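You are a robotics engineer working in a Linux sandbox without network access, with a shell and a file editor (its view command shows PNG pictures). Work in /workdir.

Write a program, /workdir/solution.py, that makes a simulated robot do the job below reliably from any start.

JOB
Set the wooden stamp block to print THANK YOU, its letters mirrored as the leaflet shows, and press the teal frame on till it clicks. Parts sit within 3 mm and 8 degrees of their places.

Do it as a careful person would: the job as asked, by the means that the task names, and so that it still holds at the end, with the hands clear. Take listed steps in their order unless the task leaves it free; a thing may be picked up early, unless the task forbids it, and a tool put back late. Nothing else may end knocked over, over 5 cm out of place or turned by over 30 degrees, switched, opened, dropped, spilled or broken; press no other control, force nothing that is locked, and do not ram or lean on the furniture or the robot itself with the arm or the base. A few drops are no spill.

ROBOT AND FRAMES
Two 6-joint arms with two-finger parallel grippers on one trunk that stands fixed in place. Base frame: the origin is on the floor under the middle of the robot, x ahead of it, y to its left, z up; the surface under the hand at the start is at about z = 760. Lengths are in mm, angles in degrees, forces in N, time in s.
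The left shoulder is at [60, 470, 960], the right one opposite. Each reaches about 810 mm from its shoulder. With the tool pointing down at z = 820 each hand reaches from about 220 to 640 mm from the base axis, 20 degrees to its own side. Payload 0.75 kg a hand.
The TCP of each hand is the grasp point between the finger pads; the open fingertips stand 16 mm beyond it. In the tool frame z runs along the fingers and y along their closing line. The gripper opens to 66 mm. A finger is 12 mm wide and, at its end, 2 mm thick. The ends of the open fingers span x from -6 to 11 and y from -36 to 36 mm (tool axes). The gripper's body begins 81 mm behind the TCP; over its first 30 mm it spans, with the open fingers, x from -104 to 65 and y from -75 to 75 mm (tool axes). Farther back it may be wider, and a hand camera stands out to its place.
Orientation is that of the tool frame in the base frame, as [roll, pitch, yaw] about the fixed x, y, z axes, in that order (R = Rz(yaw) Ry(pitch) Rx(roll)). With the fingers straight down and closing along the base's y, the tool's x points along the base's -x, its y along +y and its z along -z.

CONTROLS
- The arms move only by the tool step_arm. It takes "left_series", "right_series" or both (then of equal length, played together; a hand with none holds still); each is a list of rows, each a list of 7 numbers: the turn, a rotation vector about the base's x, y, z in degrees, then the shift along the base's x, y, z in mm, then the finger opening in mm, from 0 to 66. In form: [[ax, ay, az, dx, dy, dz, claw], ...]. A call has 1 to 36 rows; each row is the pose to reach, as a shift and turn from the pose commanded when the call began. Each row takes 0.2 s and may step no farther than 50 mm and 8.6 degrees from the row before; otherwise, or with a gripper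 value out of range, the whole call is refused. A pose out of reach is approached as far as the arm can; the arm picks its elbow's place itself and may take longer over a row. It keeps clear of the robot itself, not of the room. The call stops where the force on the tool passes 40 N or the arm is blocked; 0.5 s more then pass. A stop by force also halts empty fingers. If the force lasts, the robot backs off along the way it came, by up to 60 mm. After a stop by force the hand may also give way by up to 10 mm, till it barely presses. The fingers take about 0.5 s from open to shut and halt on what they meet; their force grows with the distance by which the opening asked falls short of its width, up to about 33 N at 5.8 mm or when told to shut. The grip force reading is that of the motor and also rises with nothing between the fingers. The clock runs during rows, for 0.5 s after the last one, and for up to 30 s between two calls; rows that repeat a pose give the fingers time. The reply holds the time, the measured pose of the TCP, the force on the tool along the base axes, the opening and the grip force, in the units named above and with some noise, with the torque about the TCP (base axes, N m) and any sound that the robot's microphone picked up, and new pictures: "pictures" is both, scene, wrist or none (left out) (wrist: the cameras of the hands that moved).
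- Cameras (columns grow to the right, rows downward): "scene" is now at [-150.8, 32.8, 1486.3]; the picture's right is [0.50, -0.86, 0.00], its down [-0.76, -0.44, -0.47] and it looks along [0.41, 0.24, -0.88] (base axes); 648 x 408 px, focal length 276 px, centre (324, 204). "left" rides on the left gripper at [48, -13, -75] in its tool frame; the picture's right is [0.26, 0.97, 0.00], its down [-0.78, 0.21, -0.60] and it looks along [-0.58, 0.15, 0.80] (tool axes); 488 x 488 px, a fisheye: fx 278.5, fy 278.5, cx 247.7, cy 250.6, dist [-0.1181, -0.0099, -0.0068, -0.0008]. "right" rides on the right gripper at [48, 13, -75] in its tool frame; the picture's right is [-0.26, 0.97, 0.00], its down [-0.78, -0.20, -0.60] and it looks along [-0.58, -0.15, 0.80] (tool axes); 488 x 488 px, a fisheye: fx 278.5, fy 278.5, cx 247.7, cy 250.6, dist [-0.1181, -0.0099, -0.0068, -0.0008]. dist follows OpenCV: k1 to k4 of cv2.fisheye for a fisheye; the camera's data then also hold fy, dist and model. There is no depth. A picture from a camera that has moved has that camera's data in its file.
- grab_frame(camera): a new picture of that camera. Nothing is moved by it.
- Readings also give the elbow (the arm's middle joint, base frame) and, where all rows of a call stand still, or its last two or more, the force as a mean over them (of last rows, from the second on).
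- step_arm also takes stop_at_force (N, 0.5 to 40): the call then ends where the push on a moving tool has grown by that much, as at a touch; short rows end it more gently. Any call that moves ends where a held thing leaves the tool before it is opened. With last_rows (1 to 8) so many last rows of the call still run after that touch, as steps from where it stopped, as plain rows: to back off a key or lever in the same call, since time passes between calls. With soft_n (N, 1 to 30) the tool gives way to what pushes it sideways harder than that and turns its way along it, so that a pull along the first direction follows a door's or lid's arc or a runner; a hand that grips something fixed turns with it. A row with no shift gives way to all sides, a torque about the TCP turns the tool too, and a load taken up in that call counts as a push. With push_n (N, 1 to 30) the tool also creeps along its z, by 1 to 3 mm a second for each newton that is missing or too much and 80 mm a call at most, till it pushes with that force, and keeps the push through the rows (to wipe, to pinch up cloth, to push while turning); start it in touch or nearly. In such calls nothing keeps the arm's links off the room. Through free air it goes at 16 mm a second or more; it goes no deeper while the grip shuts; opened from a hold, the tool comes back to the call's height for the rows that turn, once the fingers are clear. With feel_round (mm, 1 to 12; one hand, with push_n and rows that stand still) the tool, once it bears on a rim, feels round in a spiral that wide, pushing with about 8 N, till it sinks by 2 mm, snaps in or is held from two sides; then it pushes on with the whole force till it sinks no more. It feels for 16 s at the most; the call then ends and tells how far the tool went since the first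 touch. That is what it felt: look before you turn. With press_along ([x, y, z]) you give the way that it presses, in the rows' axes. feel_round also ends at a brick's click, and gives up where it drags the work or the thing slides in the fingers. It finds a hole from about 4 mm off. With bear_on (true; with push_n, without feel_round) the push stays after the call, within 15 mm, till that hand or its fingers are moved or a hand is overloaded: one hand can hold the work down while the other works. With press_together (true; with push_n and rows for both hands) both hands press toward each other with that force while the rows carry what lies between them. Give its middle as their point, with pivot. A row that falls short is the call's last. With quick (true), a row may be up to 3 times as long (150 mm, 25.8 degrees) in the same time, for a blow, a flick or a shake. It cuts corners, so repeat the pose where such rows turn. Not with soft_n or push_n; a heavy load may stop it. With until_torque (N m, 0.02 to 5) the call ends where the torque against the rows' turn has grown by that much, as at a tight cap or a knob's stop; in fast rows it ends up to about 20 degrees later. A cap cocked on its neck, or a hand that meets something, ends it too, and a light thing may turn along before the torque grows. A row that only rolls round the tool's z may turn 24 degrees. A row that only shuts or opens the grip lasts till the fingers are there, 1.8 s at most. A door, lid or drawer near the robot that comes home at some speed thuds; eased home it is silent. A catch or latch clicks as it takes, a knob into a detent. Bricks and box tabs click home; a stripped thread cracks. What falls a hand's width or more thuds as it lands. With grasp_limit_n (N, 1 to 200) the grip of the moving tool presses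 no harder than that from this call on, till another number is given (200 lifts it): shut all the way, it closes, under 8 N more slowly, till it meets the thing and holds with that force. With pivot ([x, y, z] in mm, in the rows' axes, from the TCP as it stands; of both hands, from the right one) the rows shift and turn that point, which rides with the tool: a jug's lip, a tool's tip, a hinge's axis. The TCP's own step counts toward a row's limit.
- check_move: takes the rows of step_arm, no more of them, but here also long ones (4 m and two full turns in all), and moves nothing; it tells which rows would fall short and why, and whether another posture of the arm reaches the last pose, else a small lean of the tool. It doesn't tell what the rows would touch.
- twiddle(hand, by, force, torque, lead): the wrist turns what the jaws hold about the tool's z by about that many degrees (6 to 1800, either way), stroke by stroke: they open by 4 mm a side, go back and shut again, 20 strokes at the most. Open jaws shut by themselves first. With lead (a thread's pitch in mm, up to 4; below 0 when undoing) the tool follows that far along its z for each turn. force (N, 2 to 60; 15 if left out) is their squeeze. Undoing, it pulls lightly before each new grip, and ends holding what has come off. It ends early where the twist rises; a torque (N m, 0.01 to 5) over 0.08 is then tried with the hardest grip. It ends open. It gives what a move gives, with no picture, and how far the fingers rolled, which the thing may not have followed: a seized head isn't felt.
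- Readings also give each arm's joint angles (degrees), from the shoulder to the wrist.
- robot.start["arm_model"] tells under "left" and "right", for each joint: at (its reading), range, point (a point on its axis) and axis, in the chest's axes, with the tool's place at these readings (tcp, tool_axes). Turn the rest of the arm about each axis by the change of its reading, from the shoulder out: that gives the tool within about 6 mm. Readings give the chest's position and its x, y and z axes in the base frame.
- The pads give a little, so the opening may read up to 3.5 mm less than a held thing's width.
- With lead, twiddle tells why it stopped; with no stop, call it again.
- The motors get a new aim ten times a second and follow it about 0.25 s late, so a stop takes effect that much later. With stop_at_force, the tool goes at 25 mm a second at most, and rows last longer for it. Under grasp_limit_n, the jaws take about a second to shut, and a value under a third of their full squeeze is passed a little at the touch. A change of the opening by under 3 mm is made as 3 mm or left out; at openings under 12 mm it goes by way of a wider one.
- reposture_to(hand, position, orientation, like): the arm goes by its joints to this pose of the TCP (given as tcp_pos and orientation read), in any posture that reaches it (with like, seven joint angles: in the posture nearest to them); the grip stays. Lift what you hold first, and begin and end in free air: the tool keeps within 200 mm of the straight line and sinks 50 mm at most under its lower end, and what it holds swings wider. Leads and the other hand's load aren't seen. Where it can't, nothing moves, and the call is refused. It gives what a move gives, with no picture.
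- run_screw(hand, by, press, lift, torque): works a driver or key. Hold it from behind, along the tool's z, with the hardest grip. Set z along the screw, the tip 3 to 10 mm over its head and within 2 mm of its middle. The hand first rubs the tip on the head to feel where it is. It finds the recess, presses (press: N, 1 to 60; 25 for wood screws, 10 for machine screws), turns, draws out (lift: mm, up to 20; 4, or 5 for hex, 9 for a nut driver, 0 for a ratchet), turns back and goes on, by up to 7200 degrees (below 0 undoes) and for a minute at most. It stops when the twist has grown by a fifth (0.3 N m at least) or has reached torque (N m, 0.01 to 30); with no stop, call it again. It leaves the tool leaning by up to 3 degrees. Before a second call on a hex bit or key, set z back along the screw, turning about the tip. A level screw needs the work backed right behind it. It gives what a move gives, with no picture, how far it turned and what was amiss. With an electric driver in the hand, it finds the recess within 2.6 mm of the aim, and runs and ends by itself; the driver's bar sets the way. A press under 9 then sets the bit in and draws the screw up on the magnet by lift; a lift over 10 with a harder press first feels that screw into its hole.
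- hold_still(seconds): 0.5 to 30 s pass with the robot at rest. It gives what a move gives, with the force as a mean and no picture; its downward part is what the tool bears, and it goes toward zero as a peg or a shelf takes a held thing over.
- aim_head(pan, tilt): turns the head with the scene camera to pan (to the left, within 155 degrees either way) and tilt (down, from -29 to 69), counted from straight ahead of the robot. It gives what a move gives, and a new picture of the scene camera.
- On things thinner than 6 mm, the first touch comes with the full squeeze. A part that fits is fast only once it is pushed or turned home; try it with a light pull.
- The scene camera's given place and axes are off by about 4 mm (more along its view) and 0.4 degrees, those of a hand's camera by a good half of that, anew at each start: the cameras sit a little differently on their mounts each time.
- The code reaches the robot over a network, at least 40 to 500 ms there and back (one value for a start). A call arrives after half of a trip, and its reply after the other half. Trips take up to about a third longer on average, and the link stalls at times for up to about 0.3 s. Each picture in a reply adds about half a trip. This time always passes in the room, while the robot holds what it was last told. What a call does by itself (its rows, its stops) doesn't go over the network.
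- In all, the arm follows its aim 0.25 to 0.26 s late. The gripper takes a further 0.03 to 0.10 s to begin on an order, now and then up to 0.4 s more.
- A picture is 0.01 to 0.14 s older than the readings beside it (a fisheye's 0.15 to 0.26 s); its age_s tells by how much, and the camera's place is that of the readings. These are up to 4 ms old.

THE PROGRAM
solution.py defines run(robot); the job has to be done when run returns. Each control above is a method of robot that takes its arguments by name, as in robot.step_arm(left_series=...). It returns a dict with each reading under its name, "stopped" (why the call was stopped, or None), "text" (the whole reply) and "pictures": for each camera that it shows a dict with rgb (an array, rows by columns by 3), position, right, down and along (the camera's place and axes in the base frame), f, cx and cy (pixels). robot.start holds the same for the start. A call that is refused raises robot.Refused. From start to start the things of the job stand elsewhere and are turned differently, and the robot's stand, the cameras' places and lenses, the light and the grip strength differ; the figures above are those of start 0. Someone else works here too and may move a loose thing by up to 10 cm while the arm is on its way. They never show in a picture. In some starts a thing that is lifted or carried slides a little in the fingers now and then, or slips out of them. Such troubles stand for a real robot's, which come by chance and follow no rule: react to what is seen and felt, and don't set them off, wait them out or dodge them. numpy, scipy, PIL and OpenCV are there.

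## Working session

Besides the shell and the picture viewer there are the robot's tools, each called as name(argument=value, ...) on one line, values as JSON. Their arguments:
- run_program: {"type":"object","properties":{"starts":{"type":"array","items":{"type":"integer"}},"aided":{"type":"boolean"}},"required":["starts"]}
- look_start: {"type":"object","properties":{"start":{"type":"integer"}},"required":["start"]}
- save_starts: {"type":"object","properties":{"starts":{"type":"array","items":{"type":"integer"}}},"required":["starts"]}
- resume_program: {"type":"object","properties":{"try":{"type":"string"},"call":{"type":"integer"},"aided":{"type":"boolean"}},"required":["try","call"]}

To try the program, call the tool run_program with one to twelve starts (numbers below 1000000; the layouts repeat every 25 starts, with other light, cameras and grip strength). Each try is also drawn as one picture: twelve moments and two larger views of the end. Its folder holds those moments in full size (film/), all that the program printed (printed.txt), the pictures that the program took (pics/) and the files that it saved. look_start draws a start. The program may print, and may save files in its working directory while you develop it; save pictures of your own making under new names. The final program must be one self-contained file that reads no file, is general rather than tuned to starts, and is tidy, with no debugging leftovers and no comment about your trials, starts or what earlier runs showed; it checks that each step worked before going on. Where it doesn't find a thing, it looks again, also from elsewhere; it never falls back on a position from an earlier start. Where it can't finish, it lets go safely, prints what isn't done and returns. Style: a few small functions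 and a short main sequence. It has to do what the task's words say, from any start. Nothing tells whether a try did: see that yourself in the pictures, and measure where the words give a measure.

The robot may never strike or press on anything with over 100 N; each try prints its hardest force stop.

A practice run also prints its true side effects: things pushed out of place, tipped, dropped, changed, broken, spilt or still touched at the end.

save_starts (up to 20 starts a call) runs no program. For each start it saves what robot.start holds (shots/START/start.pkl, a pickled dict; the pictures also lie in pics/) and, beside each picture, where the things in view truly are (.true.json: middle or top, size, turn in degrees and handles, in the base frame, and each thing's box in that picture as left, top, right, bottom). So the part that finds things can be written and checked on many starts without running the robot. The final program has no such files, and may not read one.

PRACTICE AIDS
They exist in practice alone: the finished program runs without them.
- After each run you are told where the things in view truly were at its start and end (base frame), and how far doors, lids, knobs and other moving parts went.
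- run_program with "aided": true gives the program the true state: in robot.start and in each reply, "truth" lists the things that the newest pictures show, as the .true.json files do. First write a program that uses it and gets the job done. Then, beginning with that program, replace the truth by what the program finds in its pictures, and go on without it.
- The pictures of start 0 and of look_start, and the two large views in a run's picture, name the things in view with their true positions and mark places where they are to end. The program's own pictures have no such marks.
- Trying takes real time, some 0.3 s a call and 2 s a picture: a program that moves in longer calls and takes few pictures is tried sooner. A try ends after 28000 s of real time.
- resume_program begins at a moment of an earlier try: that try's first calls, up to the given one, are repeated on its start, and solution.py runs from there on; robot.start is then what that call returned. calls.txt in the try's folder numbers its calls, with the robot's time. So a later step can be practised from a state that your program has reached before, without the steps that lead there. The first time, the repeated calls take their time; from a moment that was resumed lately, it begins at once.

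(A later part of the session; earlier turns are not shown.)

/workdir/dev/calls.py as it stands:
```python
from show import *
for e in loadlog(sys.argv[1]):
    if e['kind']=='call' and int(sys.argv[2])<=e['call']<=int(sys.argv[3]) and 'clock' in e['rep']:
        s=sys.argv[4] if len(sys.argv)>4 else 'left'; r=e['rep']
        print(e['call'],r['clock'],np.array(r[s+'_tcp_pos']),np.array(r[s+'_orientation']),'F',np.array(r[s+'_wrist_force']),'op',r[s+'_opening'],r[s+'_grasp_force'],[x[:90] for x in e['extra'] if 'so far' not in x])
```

run_program(starts=[326,327,328,329,330,331,332,333,334,335,336,337])

```text
start 326: the program ran to its end; ended at 707 s after 422 calls; force stops 0; side effects: none; picture: runs/036_start326/film.png
truly, at the start (base frame, mm): wooden stamp block middle [396.0, 110.0, 772.0], turned -8.0 degrees; letter a block middle [470.0, -28.0, 776.0], turned -90.0 degrees; letter h block middle [470.0, -76.0, 776.0], turned -90.0 degrees; letter k block middle [470.0, -124.0, 776.0], turned -90.0 degrees; letter n block middle [470.0, -172.0, 776.0], turned -90.0 degrees; letter o block middle [420.0, -28.0, 776.0], turned -90.0 degrees; letter t block middle [420.0, -76.0, 776.0], turned -90.0 degrees; letter u block middle [420.0, -124.0, 776.0], turned -90.0 degrees; letter y block middle [420.0, -172.0, 776.0], turned -90.0 degrees; teal keeper frame middle [399.0, 288.0, 770.0], turned -8.0 degrees; green type tray middle [445.0, -100.0, 765.0], turned -90.0 degrees; scalloped lunch box front wall middle [363.0, -502.0, 913.0], turned to 71.9 degrees (shut 0.0, open 90.0); scalloped lunch box left front flap middle [456.0, -529.0, 900.0], turned to 82.5 degrees (shut 0.0, open 90.0); scalloped lunch box right front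 flap middle [272.0, -537.0, 899.0], turned to 82.6 degrees (shut 0.0, open 90.0); rubber stamp middle [605.0, -445.0, 799.0], turned -82.0 degrees; scalloped lunch box middle [365.0, -553.0, 820.0], turned -178.0 degrees
truly, at the end (base frame, mm): wooden stamp block middle [398.0, 106.0, 772.0], turned -8.0 degrees; letter a block middle [402.0, 131.0, 790.0], turned -8.0 degrees; letter h block middle [423.0, 128.0, 790.0], turned -8.0 degrees; letter k block middle [360.0, 137.0, 790.0], turned -8.0 degrees; letter n block middle [381.0, 134.0, 790.0], turned -8.0 degrees; letter o block middle [395.0, 80.0, 790.0], turned -8.0 degrees; letter t block middle [444.0, 126.0, 790.0], turned -8.0 degrees; letter u block middle [374.0, 83.0, 790.0], turned -8.0 degrees; letter y block middle [415.0, 77.0, 790.0], turned -8.0 degrees; teal keeper frame middle [398.0, 106.0, 788.0], turned -8.0 degrees; scalloped lunch box front wall middle [363.0, -502.0, 913.0], turned to 71.9 degrees (shut 0.0, open 90.0); scalloped lunch box right front flap middle [272.0, -537.0, 899.0], turned to 82.6 degrees (shut 0.0, open 90.0); green type tray middle [445.0, -100.0, 765.0], turned -90.0 degrees; scalloped lunch box left front flap middle [456.0, -529.0, 900.0], turned to 82.5 degrees (shut 0.0, open 90.0); scalloped lunch box middle [365.0, -553.0, 820.0], turned -178.0 degrees; scalloped lunch box right wall middle [265.0, -579.0, 845.0], turned to 69.4 degrees (shut 0.0, open 90.0)
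truly, parts that move: scalloped lunch box front wall turns from 0 (shut) to 90 (open) degrees: 71.9 at the start, 71.9 to 71.9 on the way, 71.9 at the end; scalloped lunch box left front flap turns from 0 (shut) to 90 (open) degrees: 82.5 at the start, 82.5 to 82.5 on the way, 82.5 at the end; scalloped lunch box right front flap turns from 0 (shut) to 90 (open) degrees: 82.6 at the start, 82.6 to 82.6 on the way, 82.6 at the end; scalloped lunch box right wall turns from 0 (shut) to 90 (open) degrees: 69.4 at the start, 69.4 to 69.4 on the way, 69.4 at the end; scalloped lunch box left wall turns from 0 (shut) to 90 (open) degrees: 69 at the start, 69 to 69 on the way, 69 at the end
The frame has clicked home.
cpu 14

start 327: the program ran to its end; ended at 751 s after 410 calls; force stops 0; side effects: none; picture: runs/036_start327/film.png
truly, at the start (base frame, mm): wooden stamp block middle [444.0, 159.0, 772.0], turned 19.0 degrees; letter a block middle [470.0, 22.0, 776.0], turned -90.0 degrees; letter h block middle [470.0, -26.0, 776.0], turned -90.0 degrees; letter k block middle [470.0, -74.0, 776.0], turned -90.0 degrees; letter n block middle [470.0, -122.0, 776.0], turned -90.0 degrees; letter o block middle [420.0, 22.0, 776.0], turned -90.0 degrees; letter t block middle [420.0, -26.0, 776.0], turned -90.0 degrees; letter u block middle [420.0, -74.0, 776.0], turned -90.0 degrees; letter y block middle [420.0, -122.0, 776.0], turned -90.0 degrees; teal keeper frame middle [476.0, 348.0, 773.0], turned 129.0 degrees; green type tray middle [445.0, -50.0, 765.0], turned -90.0 degrees; scalloped lunch box front wall middle [363.0, -452.0, 913.0], turned to 71.9 degrees (shut 0.0, open 90.0); scalloped lunch box left front flap middle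 [456.0, -479.0, 900.0], turned to 82.5 degrees (shut 0.0, open 90.0); scalloped lunch box right front flap middle [272.0, -487.0, 899.0], turned to 82.6 degrees (shut 0.0, open 90.0); rubber stamp middle [605.0, -395.0, 799.0], turned -82.0 degrees; scalloped lunch box middle [365.0, -503.0, 820.0], turned -178.0 degrees
truly, at the end (base frame, mm): wooden stamp block middle [444.0, 159.0, 772.0], turned 19.0 degrees; letter a block middle [436.0, 184.0, 790.0], turned 19.0 degrees; letter h block middle [455.0, 190.0, 790.0], turned 19.0 degrees; letter k block middle [396.0, 170.0, 790.0], turned 19.0 degrees; letter n block middle [416.0, 176.0, 790.0], turned 19.0 degrees; letter o block middle [453.0, 134.0, 790.0], turned 19.0 degrees; letter t block middle [475.0, 197.0, 790.0], turned 20.0 degrees; letter u block middle [433.0, 128.0, 790.0], turned 19.0 degrees; letter y block middle [473.0, 141.0, 790.0], turned 19.0 degrees; teal keeper frame middle [444.0, 159.0, 788.0], turned -161.0 degrees; scalloped lunch box front wall middle [363.0, -452.0, 913.0], turned to 71.9 degrees (shut 0.0, open 90.0); scalloped lunch box right front flap middle [272.0, -487.0, 899.0], turned to 82.6 degrees (shut 0.0, open 90.0); scalloped lunch box middle [365.0, -503.0, 820.0], turned -178.0 degrees; scalloped lunch box right wall middle [265.0, -529.0, 845.0], turned to 69.4 degrees (shut 0.0, open 90.0); scalloped lunch box left wall middle [468.0, -521.0, 845.0], turned to 69.0 degrees (shut 0.0, open 90.0); green type tray middle [445.0, -50.0, 765.0], turned -90.0 degrees
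truly, parts that move: scalloped lunch box front wall turns from 0 (shut) to 90 (open) degrees: 71.9 at the start, 71.9 to 71.9 on the way, 71.9 at the end; scalloped lunch box left front flap turns from 0 (shut) to 90 (open) degrees: 82.5 at the start, 82.5 to 82.5 on the way, 82.5 at the end; scalloped lunch box right front flap turns from 0 (shut) to 90 (open) degrees: 82.6 at the start, 82.6 to 82.6 on the way, 82.6 at the end; scalloped lunch box right wall turns from 0 (shut) to 90 (open) degrees: 69.4 at the start, 69.4 to 69.4 on the way, 69.4 at the end; scalloped lunch box left wall turns from 0 (shut) to 90 (open) degrees: 69 at the start, 69 to 69 on the way, 69 at the end
The frame has clicked home.
cpu 16

start 328: the program ran to its end; ended at 758 s after 441 calls; force stops 0; side effects: none; picture: runs/036_start328/film.png
truly, at the start (base frame, mm): wooden stamp block middle [454.0, 162.0, 772.0], turned 155.0 degrees; letter a block middle [470.0, -28.0, 776.0], turned -90.0 degrees; letter h block middle [470.0, -76.0, 776.0], turned -90.0 degrees; letter k block middle [470.0, -124.0, 776.0], turned -90.0 degrees; letter n block middle [470.0, -172.0, 776.0], turned -90.0 degrees; letter o block middle [420.0, -28.0, 776.0], turned -90.0 degrees; letter t block middle [420.0, -76.0, 776.0], turned -90.0 degrees; letter u block middle [420.0, -124.0, 776.0], turned -90.0 degrees; letter y block middle [420.0, -172.0, 776.0], turned -90.0 degrees; teal keeper frame middle [379.0, 322.0, 770.0], turned -111.0 degrees; green type tray middle [445.0, -100.0, 765.0], turned -90.0 degrees; scalloped lunch box front wall middle [363.0, -502.0, 913.0], turned to 71.9 degrees (shut 0.0, open 90.0); scalloped lunch box right front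 flap middle [272.0, -537.0, 899.0], turned to 82.6 degrees (shut 0.0, open 90.0); scalloped lunch box left front flap middle [457.0, -529.0, 900.0], turned to 82.5 degrees (shut 0.0, open 90.0)
truly, at the end (base frame, mm): wooden stamp block middle [449.0, 169.0, 772.0], turned 154.0 degrees; letter a block middle [461.0, 192.0, 790.0], turned -26.0 degrees; letter h block middle [480.0, 183.0, 790.0], turned -26.0 degrees; letter k block middle [423.0, 211.0, 790.0], turned -26.0 degrees; letter n block middle [442.0, 201.0, 790.0], turned -26.0 degrees; letter o block middle [438.0, 145.0, 790.0], turned -26.0 degrees; letter t block middle [498.0, 174.0, 790.0], turned -26.0 degrees; letter u block middle [420.0, 155.0, 790.0], turned -26.0 degrees; letter y block middle [457.0, 136.0, 790.0], turned -26.0 degrees; teal keeper frame middle [449.0, 169.0, 788.0], turned -26.0 degrees; scalloped lunch box front wall middle [363.0, -502.0, 913.0], turned to 71.9 degrees (shut 0.0, open 90.0); scalloped lunch box right front flap middle [272.0, -537.0, 899.0], turned to 82.6 degrees (shut 0.0, open 90.0); green type tray middle [445.0, -100.0, 765.0], turned -90.0 degrees; scalloped lunch box middle [365.0, -553.0, 820.0], turned -178.0 degrees; scalloped lunch box right wall middle [265.0, -579.0, 845.0], turned to 69.4 degrees (shut 0.0, open 90.0); scalloped lunch box left wall middle [468.0, -571.0, 845.0], turned to 69.0 degrees (shut 0.0, open 90.0)
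truly, parts that move: scalloped lunch box front wall turns from 0 (shut) to 90 (open) degrees: 71.9 at the start, 71.9 to 71.9 on the way, 71.9 at the end; scalloped lunch box right front flap turns from 0 (shut) to 90 (open) degrees: 82.6 at the start, 82.6 to 82.6 on the way, 82.6 at the end; scalloped lunch box left front flap turns from 0 (shut) to 90 (open) degrees: 82.5 at the start, 82.5 to 82.5 on the way, 82.5 at the end; scalloped lunch box right wall turns from 0 (shut) to 90 (open) degrees: 69.4 at the start, 69.4 to 69.4 on the way, 69.4 at the end; scalloped lunch box left wall turns from 0 (shut) to 90 (open) degrees: 69 at the start, 69 to 69 on the way, 69 at the end
The frame has clicked home.
cpu 15

start 329: the program ran to its end; ended at 983 s after 464 calls; force stops 0; side effects: none; picture: runs/036_start329/film.png
truly, at the start (base frame, mm): wooden stamp block middle [498.0, 174.0, 772.0], turned 35.0 degrees; letter a block middle [471.0, 21.0, 776.0], turned -94.0 degrees; letter h block middle [468.0, -27.0, 776.0], turned -94.0 degrees; letter k block middle [465.0, -75.0, 776.0], turned -94.0 degrees; letter n block middle [462.0, -123.0, 776.0], turned -94.0 degrees; letter o block middle [421.0, 24.0, 776.0], turned -94.0 degrees; letter t block middle [418.0, -24.0, 776.0], turned -94.0 degrees; letter u block middle [415.0, -72.0, 776.0], turned -94.0 degrees; letter y block middle [412.0, -120.0, 776.0], turned -94.0 degrees; teal keeper frame middle [471.0, 368.0, 773.0], turned -64.0 degrees; green type tray middle [441.0, -50.0, 765.0], turned -94.0 degrees; scalloped lunch box front wall middle [363.0, -452.0, 913.0], turned to 71.9 degrees (shut 0.0, open 90.0); scalloped lunch box left front flap middle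 [456.0, -479.0, 900.0], turned to 82.5 degrees (shut 0.0, open 90.0); scalloped lunch box right front flap middle [272.0, -487.0, 899.0], turned to 82.6 degrees (shut 0.0, open 90.0); scalloped lunch box middle [365.0, -503.0, 820.0], turned -178.0 degrees; rubber stamp middle [605.0, -395.0, 799.0], turned -82.0 degrees
truly, at the end (base frame, mm): wooden stamp block middle [511.0, 176.0, 772.0], turned 35.0 degrees; letter a block middle [496.0, 198.0, 790.0], turned 35.0 degrees; letter k block middle [461.0, 174.0, 790.0], turned 35.0 degrees; letter n block middle [478.0, 186.0, 790.0], turned 35.0 degrees; letter o block middle [525.0, 155.0, 790.0], turned 35.0 degrees; letter t block middle [530.0, 221.0, 790.0], turned 35.0 degrees; letter u block middle [508.0, 143.0, 790.0], turned 35.0 degrees; letter y block middle [543.0, 167.0, 790.0], turned 35.0 degrees; teal keeper frame middle [511.0, 176.0, 788.0], turned 35.0 degrees; scalloped lunch box front wall middle [363.0, -452.0, 913.0], turned to 71.9 degrees (shut 0.0, open 90.0); scalloped lunch box right front flap middle [272.0, -487.0, 899.0], turned to 82.6 degrees (shut 0.0, open 90.0); scalloped lunch box middle [365.0, -503.0, 820.0], turned -178.0 degrees; scalloped lunch box right wall middle [265.0, -529.0, 845.0], turned to 69.4 degrees (shut 0.0, open 90.0); scalloped lunch box left wall middle [468.0, -521.0, 845.0], turned to 69.0 degrees (shut 0.0, open 90.0); green type tray middle [441.0, -49.0, 765.0], turned -94.0 degrees; rubber stamp middle [605.0, -395.0, 799.0], turned -82.0 degrees
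truly, parts that move: scalloped lunch box front wall turns from 0 (shut) to 90 (open) degrees: 71.9 at the start, 71.9 to 71.9 on the way, 71.9 at the end; scalloped lunch box left front flap turns from 0 (shut) to 90 (open) degrees: 82.5 at the start, 82.5 to 82.5 on the way, 82.5 at the end; scalloped lunch box right front flap turns from 0 (shut) to 90 (open) degrees: 82.6 at the start, 82.6 to 82.6 on the way, 82.6 at the end; scalloped lunch box right wall turns from 0 (shut) to 90 (open) degrees: 69.4 at the start, 69.4 to 69.4 on the way, 69.4 at the end; scalloped lunch box left wall turns from 0 (shut) to 90 (open) degrees: 69 at the start, 69 to 69 on the way, 69 at the end
Mishap: K was not where it had been.
The frame has clicked home.
cpu 19

start 330: the program ran to its end; ended at 700 s after 414 calls; force stops 0; side effects: none; picture: runs/036_start330/film.png
truly, at the start (base frame, mm): wooden stamp block middle [408.0, 168.0, 772.0], turned 65.0 degrees; letter a block middle [470.0, 22.0, 776.0], turned -90.0 degrees; letter h block middle [470.0, -26.0, 776.0], turned -90.0 degrees; letter k block middle [470.0, -74.0, 776.0], turned -90.0 degrees; letter n block middle [470.0, -122.0, 776.0], turned -90.0 degrees; letter o block middle [420.0, 22.0, 776.0], turned -90.0 degrees; letter t block middle [420.0, -26.0, 776.0], turned -90.0 degrees; letter u block middle [420.0, -74.0, 776.0], turned -90.0 degrees; letter y block middle [420.0, -122.0, 776.0], turned -90.0 degrees; teal keeper frame middle [464.0, 351.0, 772.0], turned 86.0 degrees; green type tray middle [445.0, -50.0, 765.0], turned -90.0 degrees; scalloped lunch box front wall middle [363.0, -452.0, 913.0], turned to 71.9 degrees (shut 0.0, open 90.0); scalloped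 lunch box right front flap middle [272.0, -487.0, 899.0], turned to 82.6 degrees (shut 0.0, open 90.0); scalloped lunch box middle [365.0, -503.0, 820.0], turned -178.0 degrees; rubber stamp middle [605.0, -395.0, 799.0], turned -82.0 degrees; scalloped lunch box right wall middle [265.0, -529.0, 845.0], turned to 69.4 degrees (shut 0.0, open 90.0)
truly, at the end (base frame, mm): wooden stamp block middle [405.0, 171.0, 772.0], turned 64.0 degrees; letter a block middle [428.0, 159.0, 790.0], turned -116.0 degrees; letter h block middle [419.0, 141.0, 790.0], turned -116.0 degrees; letter k block middle [446.0, 197.0, 790.0], turned -116.0 degrees; letter n block middle [437.0, 178.0, 790.0], turned -116.0 degrees; letter o block middle [382.0, 182.0, 790.0], turned -116.0 degrees; letter t block middle [410.0, 121.0, 790.0], turned -116.0 degrees; letter u block middle [391.0, 201.0, 790.0], turned -116.0 degrees; letter y block middle [373.0, 163.0, 790.0], turned -116.0 degrees; teal keeper frame middle [405.0, 171.0, 788.0], turned 64.0 degrees; scalloped lunch box front wall middle [363.0, -452.0, 913.0], turned to 71.9 degrees (shut 0.0, open 90.0); scalloped lunch box right front flap middle [272.0, -487.0, 899.0], turned to 82.6 degrees (shut 0.0, open 90.0); scalloped lunch box middle [365.0, -503.0, 820.0], turned -178.0 degrees; scalloped lunch box right wall middle [265.0, -529.0, 845.0], turned to 69.4 degrees (shut 0.0, open 90.0); scalloped lunch box left wall middle [468.0, -521.0, 845.0], turned to 69.0 degrees (shut 0.0, open 90.0); green type tray middle [445.0, -50.0, 765.0], turned -90.0 degrees
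truly, parts that move: scalloped lunch box front wall turns from 0 (shut) to 90 (open) degrees: 71.9 at the start, 71.9 to 71.9 on the way, 71.9 at the end; scalloped lunch box right front flap turns from 0 (shut) to 90 (open) degrees: 82.6 at the start, 82.6 to 82.6 on the way, 82.6 at the end; scalloped lunch box right wall turns from 0 (shut) to 90 (open) degrees: 69.4 at the start, 69.4 to 69.4 on the way, 69.4 at the end; scalloped lunch box left wall turns from 0 (shut) to 90 (open) degrees: 69 at the start, 69 to 69 on the way, 69 at the end; scalloped lunch box left front flap turns from 0 (shut) to 90 (open) degrees: 82.5 at the start, 82.5 to 82.5 on the way, 82.5 at the end
Mishap: U was not where it had been.
The frame has clicked home.
cpu 17

start 331: the program ran to its end; ended at 818 s after 434 calls; force stops 0; side effects: none; picture: runs/036_start331/film.png
truly, at the start (base frame, mm): wooden stamp block middle [395.0, 145.0, 772.0], turned -11.0 degrees; letter a block middle [470.0, 22.0, 776.0], turned -90.0 degrees; letter h block middle [470.0, -26.0, 776.0], turned -90.0 degrees; letter k block middle [470.0, -74.0, 776.0], turned -90.0 degrees; letter n block middle [470.0, -122.0, 776.0], turned -90.0 degrees; letter o block middle [420.0, 22.0, 776.0], turned -90.0 degrees; letter t block middle [420.0, -26.0, 776.0], turned -90.0 degrees; letter u block middle [420.0, -74.0, 776.0], turned -90.0 degrees; letter y block middle [420.0, -122.0, 776.0], turned -90.0 degrees; teal keeper frame middle [492.0, 437.0, 773.0], turned 45.0 degrees; scalloped lunch box front wall middle [363.0, -452.0, 913.0], turned to 71.9 degrees (shut 0.0, open 90.0); green type tray middle [445.0, -50.0, 765.0], turned -90.0 degrees; scalloped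 lunch box right front flap middle [272.0, -487.0, 899.0], turned to 82.6 degrees (shut 0.0, open 90.0); scalloped lunch box left front flap middle [456.0, -479.0, 900.0], turned to 82.5 degrees (shut 0.0, open 90.0); scalloped lunch box middle [365.0, -503.0, 820.0], turned -178.0 degrees
truly, at the end (base frame, mm): wooden stamp block middle [397.0, 144.0, 772.0], turned -11.0 degrees; letter a block middle [402.0, 170.0, 790.0], turned -11.0 degrees; letter k block middle [361.0, 178.0, 790.0], turned -11.0 degrees; letter n block middle [381.0, 174.0, 790.0], turned -11.0 degrees; letter o block middle [392.0, 119.0, 790.0], turned -11.0 degrees; letter t block middle [443.0, 162.0, 790.0], turned -10.0 degrees; letter u block middle [371.0, 123.0, 790.0], turned -11.0 degrees; letter y block middle [412.0, 115.0, 790.0], turned -11.0 degrees; teal keeper frame middle [397.0, 144.0, 788.0], turned -11.0 degrees; scalloped lunch box front wall middle [363.0, -452.0, 913.0], turned to 71.9 degrees (shut 0.0, open 90.0); scalloped lunch box right front flap middle [272.0, -487.0, 899.0], turned to 82.6 degrees (shut 0.0, open 90.0); scalloped lunch box middle [365.0, -503.0, 820.0], turned -178.0 degrees; scalloped lunch box right wall middle [265.0, -529.0, 845.0], turned to 69.4 degrees (shut 0.0, open 90.0); scalloped lunch box left wall middle [468.0, -521.0, 845.0], turned to 69.0 degrees (shut 0.0, open 90.0); green type tray middle [445.0, -50.0, 765.0], turned -90.0 degrees; rubber stamp middle [605.0, -395.0, 799.0], turned -82.0 degrees
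truly, parts that move: scalloped lunch box front wall turns from 0 (shut) to 90 (open) degrees: 71.9 at the start, 71.9 to 71.9 on the way, 71.9 at the end; scalloped lunch box right front flap turns from 0 (shut) to 90 (open) degrees: 82.6 at the start, 82.6 to 82.6 on the way, 82.6 at the end; scalloped lunch box left front flap turns from 0 (shut) to 90 (open) degrees: 82.5 at the start, 82.5 to 82.5 on the way, 82.5 at the end; scalloped lunch box right wall turns from 0 (shut) to 90 (open) degrees: 69.4 at the start, 69.4 to 69.4 on the way, 69.4 at the end; scalloped lunch box left wall turns from 0 (shut) to 90 (open) degrees: 69 at the start, 69 to 69 on the way, 69 at the end
Mishap: A was not where it had been.
The frame has clicked home.
cpu 18

start 332: the program ran to its end; ended at 873 s after 463 calls; force stops 0; side effects: none; picture: runs/036_start332/film.png
truly, at the start (base frame, mm): wooden stamp block middle [408.0, 178.0, 772.0], turned 134.0 degrees; letter a block middle [470.0, 17.0, 776.0], turned -91.0 degrees; letter h block middle [469.0, -31.0, 776.0], turned -91.0 degrees; letter k block middle [468.0, -79.0, 776.0], turned -91.0 degrees; letter n block middle [466.0, -127.0, 776.0], turned -91.0 degrees; letter o block middle [420.0, 18.0, 776.0], turned -91.0 degrees; letter t block middle [419.0, -30.0, 776.0], turned -91.0 degrees; letter u block middle [418.0, -78.0, 776.0], turned -91.0 degrees; letter y block middle [416.0, -126.0, 776.0], turned -91.0 degrees; teal keeper frame middle [472.0, 395.0, 773.0], turned -170.0 degrees; green type tray middle [443.0, -54.0, 765.0], turned -91.0 degrees; scalloped lunch box front wall middle [363.0, -452.0, 913.0], turned to 71.9 degrees (shut 0.0, open 90.0);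 scalloped lunch box left front flap middle [456.0, -479.0, 900.0], turned to 82.5 degrees (shut 0.0, open 90.0); scalloped lunch box right front flap middle [272.0, -487.0, 899.0], turned to 82.6 degrees (shut 0.0, open 90.0); rubber stamp middle [605.0, -395.0, 799.0], turned -82.0 degrees; scalloped lunch box middle [365.0, -503.0, 820.0], turned -178.0 degrees
truly, at the end (base frame, mm): wooden stamp block middle [408.0, 177.0, 772.0], turned 133.0 degrees; letter a block middle [427.0, 195.0, 790.0], turned -47.0 degrees; letter k block middle [398.0, 226.0, 790.0], turned -47.0 degrees; letter n block middle [412.0, 210.0, 790.0], turned -47.0 degrees; letter o block middle [389.0, 159.0, 790.0], turned -47.0 degrees; letter t block middle [455.0, 165.0, 790.0], turned -47.0 degrees; letter u block middle [374.0, 174.0, 790.0], turned -47.0 degrees; letter y block middle [403.0, 144.0, 790.0], turned -47.0 degrees; teal keeper frame middle [408.0, 177.0, 788.0], turned 133.0 degrees; scalloped lunch box front wall middle [363.0, -452.0, 913.0], turned to 71.9 degrees (shut 0.0, open 90.0); scalloped lunch box right front flap middle [272.0, -487.0, 899.0], turned to 82.6 degrees (shut 0.0, open 90.0); scalloped lunch box middle [365.0, -503.0, 820.0], turned -178.0 degrees; scalloped lunch box right wall middle [265.0, -529.0, 845.0], turned to 69.4 degrees (shut 0.0, open 90.0); scalloped lunch box left wall middle [468.0, -521.0, 845.0], turned to 69.0 degrees (shut 0.0, open 90.0); green type tray middle [443.0, -54.0, 765.0], turned -91.0 degrees; rubber stamp middle [605.0, -395.0, 799.0], turned -82.0 degrees
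truly, parts that move: scalloped lunch box front wall turns from 0 (shut) to 90 (open) degrees: 71.9 at the start, 71.9 to 71.9 on the way, 71.9 at the end; scalloped lunch box left front flap turns from 0 (shut) to 90 (open) degrees: 82.5 at the start, 82.5 to 82.5 on the way, 82.5 at the end; scalloped lunch box right front flap turns from 0 (shut) to 90 (open) degrees: 82.6 at the start, 82.6 to 82.6 on the way, 82.6 at the end; scalloped lunch box right wall turns from 0 (shut) to 90 (open) degrees: 69.4 at the start, 69.4 to 69.4 on the way, 69.4 at the end; scalloped lunch box left wall turns from 0 (shut) to 90 (open) degrees: 69 at the start, 69 to 69 on the way, 69 at the end
Mishap: O was not where it had been.
The frame has clicked home.
cpu 21

start 333: the program ran to its end; ended at 787 s after 401 calls; force stops 0; side effects: none; picture: runs/036_start333/film.png
truly, at the start (base frame, mm): wooden stamp block middle [399.0, 169.0, 772.0], turned 145.0 degrees; letter a block middle [470.0, 22.0, 776.0], turned -90.0 degrees; letter h block middle [470.0, -26.0, 776.0], turned -90.0 degrees; letter k block middle [470.0, -74.0, 776.0], turned -90.0 degrees; letter n block middle [470.0, -122.0, 776.0], turned -90.0 degrees; letter o block middle [420.0, 22.0, 776.0], turned -90.0 degrees; letter t block middle [420.0, -26.0, 776.0], turned -90.0 degrees; letter u block middle [420.0, -74.0, 776.0], turned -90.0 degrees; letter y block middle [420.0, -122.0, 776.0], turned -90.0 degrees; teal keeper frame middle [471.0, 415.0, 773.0], turned -55.0 degrees; green type tray middle [445.0, -50.0, 765.0], turned -90.0 degrees; scalloped lunch box front wall middle [363.0, -452.0, 913.0], turned to 71.9 degrees (shut 0.0, open 90.0);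 scalloped lunch box right front flap middle [272.0, -487.0, 899.0], turned to 82.6 degrees (shut 0.0, open 90.0); scalloped lunch box left front flap middle [456.0, -479.0, 900.0], turned to 82.5 degrees (shut 0.0, open 90.0); scalloped lunch box middle [365.0, -503.0, 820.0], turned -178.0 degrees
truly, at the end (base frame, mm): wooden stamp block middle [397.0, 169.0, 772.0], turned 144.0 degrees; letter a block middle [412.0, 190.0, 790.0], turned -36.0 degrees; letter k block middle [378.0, 215.0, 790.0], turned -36.0 degrees; letter n block middle [395.0, 202.0, 790.0], turned -36.0 degrees; letter o block middle [382.0, 148.0, 790.0], turned -36.0 degrees; letter t block middle [447.0, 165.0, 790.0], turned -36.0 degrees; letter u block middle [365.0, 160.0, 790.0], turned -35.0 degrees; letter y block middle [399.0, 136.0, 790.0], turned -36.0 degrees; teal keeper frame middle [397.0, 169.0, 788.0], turned -36.0 degrees; scalloped lunch box front wall middle [363.0, -452.0, 913.0], turned to 71.9 degrees (shut 0.0, open 90.0); scalloped lunch box right front flap middle [272.0, -487.0, 899.0], turned to 82.6 degrees (shut 0.0, open 90.0); scalloped lunch box left front flap middle [456.0, -479.0, 900.0], turned to 82.5 degrees (shut 0.0, open 90.0); scalloped lunch box middle [365.0, -503.0, 820.0], turned -178.0 degrees; scalloped lunch box right wall middle [265.0, -529.0, 845.0], turned to 69.4 degrees (shut 0.0, open 90.0); scalloped lunch box left wall middle [468.0, -521.0, 845.0], turned to 69.0 degrees (shut 0.0, open 90.0); green type tray middle [445.0, -50.0, 765.0], turned -90.0 degrees
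truly, parts that move: scalloped lunch box front wall turns from 0 (shut) to 90 (open) degrees: 71.9 at the start, 71.9 to 71.9 on the way, 71.9 at the end; scalloped lunch box right front flap turns from 0 (shut) to 90 (open) degrees: 82.6 at the start, 82.6 to 82.6 on the way, 82.6 at the end; scalloped lunch box left front flap turns from 0 (shut) to 90 (open) degrees: 82.5 at the start, 82.5 to 82.5 on the way, 82.5 at the end; scalloped lunch box right wall turns from 0 (shut) to 90 (open) degrees: 69.4 at the start, 69.4 to 69.4 on the way, 69.4 at the end; scalloped lunch box left wall turns from 0 (shut) to 90 (open) degrees: 69 at the start, 69 to 69 on the way, 69 at the end
Mishap: T was not where it had been.
The frame has clicked home.
cpu 14

start 334: the program ran to its end; ended at 941 s after 540 calls; force stops 0; side effects: none; picture: runs/036_start334/film.png
truly, at the start (base frame, mm): wooden stamp block middle [475.0, 196.0, 772.0], turned -139.0 degrees; letter a block middle [473.0, 19.0, 776.0], turned -97.0 degrees; letter h block middle [468.0, -28.0, 776.0], turned -97.0 degrees; letter k block middle [462.0, -76.0, 776.0], turned -97.0 degrees; letter n block middle [457.0, -124.0, 776.0], turned -97.0 degrees; letter o block middle [423.0, 25.0, 776.0], turned -97.0 degrees; letter t block middle [418.0, -23.0, 776.0], turned -97.0 degrees; letter u block middle [412.0, -70.0, 776.0], turned -97.0 degrees; letter y block middle [407.0, -118.0, 776.0], turned -97.0 degrees; teal keeper frame middle [382.0, 397.0, 770.0], turned 97.0 degrees; green type tray middle [440.0, -49.0, 765.0], turned -97.0 degrees; scalloped lunch box front wall middle [363.0, -452.0, 913.0], turned to 71.9 degrees (shut 0.0, open 90.0);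 scalloped lunch box left front flap middle [456.0, -479.0, 900.0], turned to 82.5 degrees (shut 0.0, open 90.0); scalloped lunch box right front flap middle [272.0, -487.0, 899.0], turned to 82.6 degrees (shut 0.0, open 90.0); rubber stamp middle [605.0, -395.0, 799.0], turned -82.0 degrees; scalloped lunch box middle [365.0, -503.0, 820.0], turned -178.0 degrees
truly, at the end (base frame, mm): wooden stamp block middle [475.0, 202.0, 772.0], turned -140.0 degrees; letter a block middle [458.0, 221.0, 790.0], turned 40.0 degrees; letter k block middle [426.0, 194.0, 790.0], turned 40.0 degrees; letter n block middle [442.0, 208.0, 790.0], turned 40.0 degrees; letter o block middle [492.0, 182.0, 790.0], turned 40.0 degrees; letter t block middle [490.0, 248.0, 790.0], turned 40.0 degrees; letter u block middle [475.0, 168.0, 790.0], turned 40.0 degrees; letter y block middle [507.0, 196.0, 790.0], turned 40.0 degrees; teal keeper frame middle [475.0, 202.0, 788.0], turned -140.0 degrees; scalloped lunch box front wall middle [363.0, -452.0, 913.0], turned to 71.9 degrees (shut 0.0, open 90.0); scalloped lunch box right front flap middle [272.0, -487.0, 899.0], turned to 82.6 degrees (shut 0.0, open 90.0); scalloped lunch box middle [365.0, -503.0, 820.0], turned -178.0 degrees; scalloped lunch box right wall middle [265.0, -529.0, 845.0], turned to 69.4 degrees (shut 0.0, open 90.0); scalloped lunch box left wall middle [468.0, -521.0, 845.0], turned to 69.0 degrees (shut 0.0, open 90.0); green type tray middle [440.0, -49.0, 765.0], turned -97.0 degrees; rubber stamp middle [605.0, -395.0, 799.0], turned -82.0 degrees
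truly, parts that move: scalloped lunch box front wall turns from 0 (shut) to 90 (open) degrees: 71.9 at the start, 71.9 to 71.9 on the way, 71.9 at the end; scalloped lunch box left front flap turns from 0 (shut) to 90 (open) degrees: 82.5 at the start, 82.5 to 82.5 on the way, 82.5 at the end; scalloped lunch box right front flap turns from 0 (shut) to 90 (open) degrees: 82.6 at the start, 82.6 to 82.6 on the way, 82.6 at the end; scalloped lunch box right wall turns from 0 (shut) to 90 (open) degrees: 69.4 at the start, 69.4 to 69.4 on the way, 69.4 at the end; scalloped lunch box left wall turns from 0 (shut) to 90 (open) degrees: 69 at the start, 69 to 69 on the way, 69 at the end
Mishap: a place is out of the left arm's reach.
Mishap: Y was not where it had been.
Mishap: the left arm was stopped: stopped in row 13 (left hand): the held thing left the tool; the commanded pose is now the measured one.
The frame has clicked home.
cpu 22

start 335: the program ran to its end; ended at 844 s after 432 calls; force stops 0; side effects: none; picture: runs/036_start335/film.png
truly, at the start (base frame, mm): wooden stamp block middle [442.0, 142.0, 772.0], turned 21.0 degrees; letter a block middle [470.0, 22.0, 776.0], turned -90.0 degrees; letter h block middle [470.0, -26.0, 776.0], turned -90.0 degrees; letter k block middle [470.0, -74.0, 776.0], turned -90.0 degrees; letter n block middle [470.0, -122.0, 776.0], turned -90.0 degrees; letter o block middle [420.0, 22.0, 776.0], turned -90.0 degrees; letter t block middle [420.0, -26.0, 776.0], turned -90.0 degrees; letter u block middle [420.0, -74.0, 776.0], turned -90.0 degrees; letter y block middle [420.0, -122.0, 776.0], turned -90.0 degrees; teal keeper frame middle [383.0, 368.0, 770.0], turned -120.0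 degrees; green type tray middle [445.0, -50.0, 765.0], turned -90.0 degrees; scalloped lunch box front wall middle [363.0, -452.0, 913.0], turned to 71.9 degrees (shut 0.0, open 90.0); scalloped lunch box right front flap middle [272.0, -487.0, 899.0], turned to 82.6 degrees (shut 0.0, open 90.0); scalloped lunch box left front flap middle [457.0, -479.0, 900.0], turned to 82.5 degrees (shut 0.0, open 90.0); scalloped lunch box middle [365.0, -503.0, 820.0], turned -178.0 degrees; scalloped lunch box right wall middle [265.0, -529.0, 845.0], turned to 69.4 degrees (shut 0.0, open 90.0)
truly, at the end (base frame, mm): wooden stamp block middle [443.0, 137.0, 772.0], turned 20.0 degrees; letter a block middle [434.0, 161.0, 790.0], turned 20.0 degrees; letter k block middle [394.0, 146.0, 790.0], turned 20.0 degrees; letter n block middle [414.0, 153.0, 790.0], turned 20.0 degrees; letter o block middle [452.0, 112.0, 790.0], turned 20.0 degrees; letter t block middle [474.0, 175.0, 790.0], turned 20.0 degrees; letter u block middle [432.0, 105.0, 790.0], turned 20.0 degrees; letter y block middle [471.0, 119.0, 790.0], turned 20.0 degrees; teal keeper frame middle [443.0, 137.0, 788.0], turned 20.0 degrees; scalloped lunch box front wall middle [363.0, -452.0, 913.0], turned to 71.9 degrees (shut 0.0, open 90.0); scalloped lunch box right front flap middle [272.0, -487.0, 899.0], turned to 82.6 degrees (shut 0.0, open 90.0); scalloped lunch box middle [365.0, -503.0, 820.0], turned -178.0 degrees; scalloped lunch box right wall middle [265.0, -529.0, 845.0], turned to 69.4 degrees (shut 0.0, open 90.0); scalloped lunch box left wall middle [468.0, -521.0, 845.0], turned to 69.0 degrees (shut 0.0, open 90.0); green type tray middle [445.0, -50.0, 765.0], turned -90.0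 degrees; rubber stamp middle [605.0, -395.0, 799.0], turned -82.0 degrees
truly, parts that move: scalloped lunch box front wall turns from 0 (shut) to 90 (open) degrees: 71.9 at the start, 71.9 to 71.9 on the way, 71.9 at the end; scalloped lunch box right front flap turns from 0 (shut) to 90 (open) degrees: 82.6 at the start, 82.6 to 82.6 on the way, 82.6 at the end; scalloped lunch box left front flap turns from 0 (shut) to 90 (open) degrees: 82.5 at the start, 82.5 to 82.5 on the way, 82.5 at the end; scalloped lunch box right wall turns from 0 (shut) to 90 (open) degrees: 69.4 at the start, 69.4 to 69.4 on the way, 69.4 at the end; scalloped lunch box left wall turns from 0 (shut) to 90 (open) degrees: 69 at the start, 69 to 69 on the way, 69 at the end
Mishap: a place is out of the left arm's reach.
The frame has clicked home.
cpu 17

start 336: the program ran to its end; ended at 773 s after 432 calls; force stops 0; side effects: none; picture: runs/036_start336/film.png
truly, at the start (base frame, mm): wooden stamp block middle [490.0, 150.0, 772.0], turned 138.0 degrees; letter a block middle [470.0, 19.0, 776.0], turned -91.0 degrees; letter h block middle [469.0, -29.0, 776.0], turned -91.0 degrees; letter k block middle [469.0, -77.0, 776.0], turned -91.0 degrees; letter n block middle [468.0, -125.0, 776.0], turned -91.0 degrees; letter o block middle [420.0, 20.0, 776.0], turned -91.0 degrees; letter t block middle [419.0, -28.0, 776.0], turned -91.0 degrees; letter u block middle [419.0, -76.0, 776.0], turned -91.0 degrees; letter y block middle [418.0, -124.0, 776.0], turned -91.0 degrees; teal keeper frame middle [486.0, 404.0, 773.0], turned -164.0 degrees; green type tray middle [444.0, -53.0, 765.0], turned -91.0 degrees; scalloped lunch box front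 wall middle [363.0, -452.0, 913.0], turned to 71.9 degrees (shut 0.0, open 90.0); scalloped lunch box left front flap middle [456.0, -479.0, 900.0], turned to 82.5 degrees (shut 0.0, open 90.0); scalloped lunch box right front flap middle [272.0, -487.0, 899.0], turned to 82.6 degrees (shut 0.0, open 90.0); rubber stamp middle [605.0, -395.0, 799.0], turned -82.0 degrees; scalloped lunch box middle [365.0, -503.0, 820.0], turned -178.0 degrees
truly, at the end (base frame, mm): wooden stamp block middle [477.0, 147.0, 772.0], turned 137.0 degrees; letter a block middle [495.0, 166.0, 790.0], turned -43.0 degrees; letter k block middle [464.0, 195.0, 790.0], turned -43.0 degrees; letter n block middle [479.0, 180.0, 790.0], turned -43.0 degrees; letter o block middle [459.0, 128.0, 790.0], turned -43.0 degrees; letter t block middle [525.0, 137.0, 790.0], turned -43.0 degrees; letter u block middle [444.0, 142.0, 790.0], turned -43.0 degrees; letter y block middle [474.0, 113.0, 790.0], turned -43.0 degrees; teal keeper frame middle [477.0, 147.0, 788.0], turned 137.0 degrees; scalloped lunch box front wall middle [363.0, -452.0, 913.0], turned to 71.9 degrees (shut 0.0, open 90.0); scalloped lunch box right front flap middle [272.0, -487.0, 899.0], turned to 82.6 degrees (shut 0.0, open 90.0); scalloped lunch box middle [365.0, -503.0, 820.0], turned -178.0 degrees; scalloped lunch box right wall middle [265.0, -529.0, 845.0], turned to 69.4 degrees (shut 0.0, open 90.0); scalloped lunch box left wall middle [468.0, -521.0, 845.0], turned to 69.0 degrees (shut 0.0, open 90.0); green type tray middle [444.0, -52.0, 765.0], turned -91.0 degrees; rubber stamp middle [605.0, -395.0, 799.0], turned -82.0 degrees
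truly, parts that move: scalloped lunch box front wall turns from 0 (shut) to 90 (open) degrees: 71.9 at the start, 71.9 to 71.9 on the way, 71.9 at the end; scalloped lunch box left front flap turns from 0 (shut) to 90 (open) degrees: 82.5 at the start, 82.5 to 82.5 on the way, 82.5 at the end; scalloped lunch box right front flap turns from 0 (shut) to 90 (open) degrees: 82.6 at the start, 82.6 to 82.6 on the way, 82.6 at the end; scalloped lunch box right wall turns from 0 (shut) to 90 (open) degrees: 69.4 at the start, 69.4 to 69.4 on the way, 69.4 at the end; scalloped lunch box left wall turns from 0 (shut) to 90 (open) degrees: 69 at the start, 69 to 69 on the way, 69 at the end
Mishap: H was not where it had been.
The frame has clicked home.
cpu 18

start 337: the program ran to its end; ended at 743 s after 412 calls; force stops 1, the hardest at 40 N; side effects: none; picture: runs/036_start337/film.png
truly, at the start (base frame, mm): wooden stamp block middle [460.0, 148.0, 772.0], turned -160.0 degrees; letter a block middle [470.0, 22.0, 776.0], turned -90.0 degrees; letter h block middle [470.0, -26.0, 776.0], turned -90.0 degrees; letter k block middle [470.0, -74.0, 776.0], turned -90.0 degrees; letter n block middle [470.0, -122.0, 776.0], turned -90.0 degrees; letter o block middle [420.0, 22.0, 776.0], turned -90.0 degrees; letter t block middle [420.0, -26.0, 776.0], turned -90.0 degrees; letter u block middle [420.0, -74.0, 776.0], turned -90.0 degrees; letter y block middle [420.0, -122.0, 776.0], turned -90.0 degrees; teal keeper frame middle [434.0, 436.0, 772.0], turned -21.0 degrees; green type tray middle [445.0, -50.0, 765.0], turned -90.0 degrees; scalloped lunch box front wall middle [363.0, -452.0, 913.0], turned to 71.9 degrees (shut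 0.0, open 90.0); scalloped lunch box right front flap middle [272.0, -487.0, 899.0], turned to 82.6 degrees (shut 0.0, open 90.0); scalloped lunch box left front flap middle [456.0, -479.0, 900.0], turned to 82.5 degrees (shut 0.0, open 90.0); scalloped lunch box middle [365.0, -503.0, 820.0], turned -178.0 degrees; scalloped lunch box right wall middle [265.0, -529.0, 845.0], turned to 69.4 degrees (shut 0.0, open 90.0)
truly, at the end (base frame, mm): wooden stamp block middle [476.0, 135.0, 772.0], turned -161.0 degrees; letter a block middle [468.0, 159.0, 790.0], turned 19.0 degrees; letter k block middle [428.0, 146.0, 790.0], turned 19.0 degrees; letter n block middle [448.0, 153.0, 790.0], turned 19.0 degrees; letter o block middle [484.0, 110.0, 790.0], turned 19.0 degrees; letter t block middle [507.0, 173.0, 790.0], turned 19.0 degrees; letter u block middle [464.0, 103.0, 790.0], turned 19.0 degrees; letter y block middle [504.0, 117.0, 790.0], turned 19.0 degrees; teal keeper frame middle [476.0, 135.0, 788.0], turned 19.0 degrees; scalloped lunch box front wall middle [363.0, -452.0, 913.0], turned to 71.9 degrees (shut 0.0, open 90.0); scalloped lunch box right front flap middle [272.0, -487.0, 899.0], turned to 82.6 degrees (shut 0.0, open 90.0); scalloped lunch box middle [365.0, -503.0, 820.0], turned -178.0 degrees; scalloped lunch box right wall middle [265.0, -529.0, 845.0], turned to 69.4 degrees (shut 0.0, open 90.0); scalloped lunch box left wall middle [468.0, -521.0, 845.0], turned to 69.0 degrees (shut 0.0, open 90.0); green type tray middle [445.0, -50.0, 765.0], turned -90.0 degrees; rubber stamp middle [605.0, -395.0, 799.0], turned -82.0 degrees
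truly, parts that move: scalloped lunch box front wall turns from 0 (shut) to 90 (open) degrees: 71.9 at the start, 71.9 to 71.9 on the way, 71.9 at the end; scalloped lunch box right front flap turns from 0 (shut) to 90 (open) degrees: 82.6 at the start, 82.6 to 82.6 on the way, 82.6 at the end; scalloped lunch box left front flap turns from 0 (shut) to 90 (open) degrees: 82.5 at the start, 82.5 to 82.5 on the way, 82.5 at the end; scalloped lunch box right wall turns from 0 (shut) to 90 (open) degrees: 69.4 at the start, 69.4 to 69.4 on the way, 69.4 at the end; scalloped lunch box left wall turns from 0 (shut) to 90 (open) degrees: 69 at the start, 69 to 69 on the way, 69 at the end
Mishap: T was not where it had been.
The frame has clicked home.
cpu 16
```

```bash
cd /workdir && for s in 334 335 337; do echo == $s; python3 dev/show.py 036_start$s trouble,extra | grep -v "\['stops so far: 1, the hardest at 40 N'\]" | cut -c1-200; done; python3 dev/calls.py 036_start337 400 412 | cut -c1-120
```

```text
== 334
52 ['the left tool went since the first touch: [0.2, 0.0, -5.3]', 'stopped in row 10 (left hand): it sank and bears again, or is held from two sides; the commanded pose is now the measured one']
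113 ['the left tool went since the first touch: [0.6, -0.3, -5.3]', 'stopped in row 10 (left hand): it sank and bears again, or is held from two sides; the commanded pose is now the measured one']
140 trouble text=a place is out of the left arm's reach
186 ['the left tool went since the first touch: [-3.7, 2.4, -6.1]', 'stopped in row 15 (left hand): it sank and bears again, or is held from two sides; the commanded pose is now the measured one']
291 ['the left tool went since the first touch: [-0.8, 0.8, -5.9]', 'stopped in row 15 (left hand): it sank and bears again, or is held from two sides; the commanded pose is now the measured one']
304 trouble text=Y was not where it had been
385 ['the left tool went since the first touch: [-5.2, 3.5, -6.0]', 'stopped in row 15 (left hand): it sank and bears again, or is held from two sides; the commanded pose is now the measured one']
467 ['stopped in row 13 (left hand): the held thing left the tool; the commanded pose is now the measured one']
467 trouble text=the left arm was stopped: stopped in row 13 (left hand): the held thing left the tool; the commanded pose is now the measured one
536 ['heard: snap']
== 335
102 ['the left tool went since the first touch: [0.4, -0.8, -5.3]', 'stopped in row 11 (left hand): it sank and bears again, or is held from two sides; the commanded pose is now the measured one']
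128 trouble text=a place is out of the left arm's reach
166 ['the left tool went since the first touch: [-3.4, 0.3, 0.1]']
428 ['heard: snap']
== 337
35 trouble text=T was not where it had been
160 ['the left tool went since the first touch: [0.4, 0.3, -3.8]']
408 ['heard: snap', 'stops so far: 1, the hardest at 40 N', 'stopped in row 15 (left hand): the force on the tool passed its limit at 40 N (the readings are from after the stop); the commanded pose is
400 714.2 [460.8 146.9 824.9] [-178.1  -0.4 -160.8] F [  2.5  -1.8   5.1] op 13.8 0.1 []
402 716.7 [459.7 146.0 809.8] [-177.8   2.2 -160.8] F [  2.5   0.2   5.1] op 13.8 0.1 []
403 717.6 [458.0 148.5 807.3] [-178.2   1.4 -160.9] F [ -4.7   2.6   2.2] op 13.8 0.0 []
404 718.8 [459.1 147.8 807.5] [-177.9   1.6 -160.9] F [  0.0  -0.4  -6.9] op 13.8 0.1 []
405 720.6 [460.3 147.1 808.4] [-177.5   1.9 -160.9] F [  7.9  -6.3   0.3] op 3.8 33.2 []
406 724.1 [468.7 140.8 807.0] [-175.0   3.5 -160.8] F [ -7.8   5.1  13.2] op 4.1 33.7 []
407 727.7 [470.4 139.7 806.9] [-174.6   3.7 -160.8] F [-10.1   8.0  19.1] op 4.1 32.9 []
408 731.5 [474.1 136.5 806.4] [-173.6   4.3 -160.8] F [  0.0  -1.1   2.4] op 4.3 33.1 ['heard: snap', 'stopped in row 15
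409 735.0 [476.1 134.9 806.4] [-173.0   4.7 -160.7] F [ -8.8   6.6   7.7] op 4.3 32.5 []
410 737.5 [476.0 134.9 806.6] [-173.0   4.6 -160.7] F [  0.7  -1.5  -0.3] op 14.3 0.1 []
411 739.5 [478.9 132.8 832.2] [-173.0   4.7 -160.6] F [ -1.9   0.4  -8.1] op 14.3 0.0 []
412 743.1 [333.2 286.7 895.0] [-176.6   2.5 -160.7] F [  8.3  -7.1  -4.0] op 14.3 0.2 []
```

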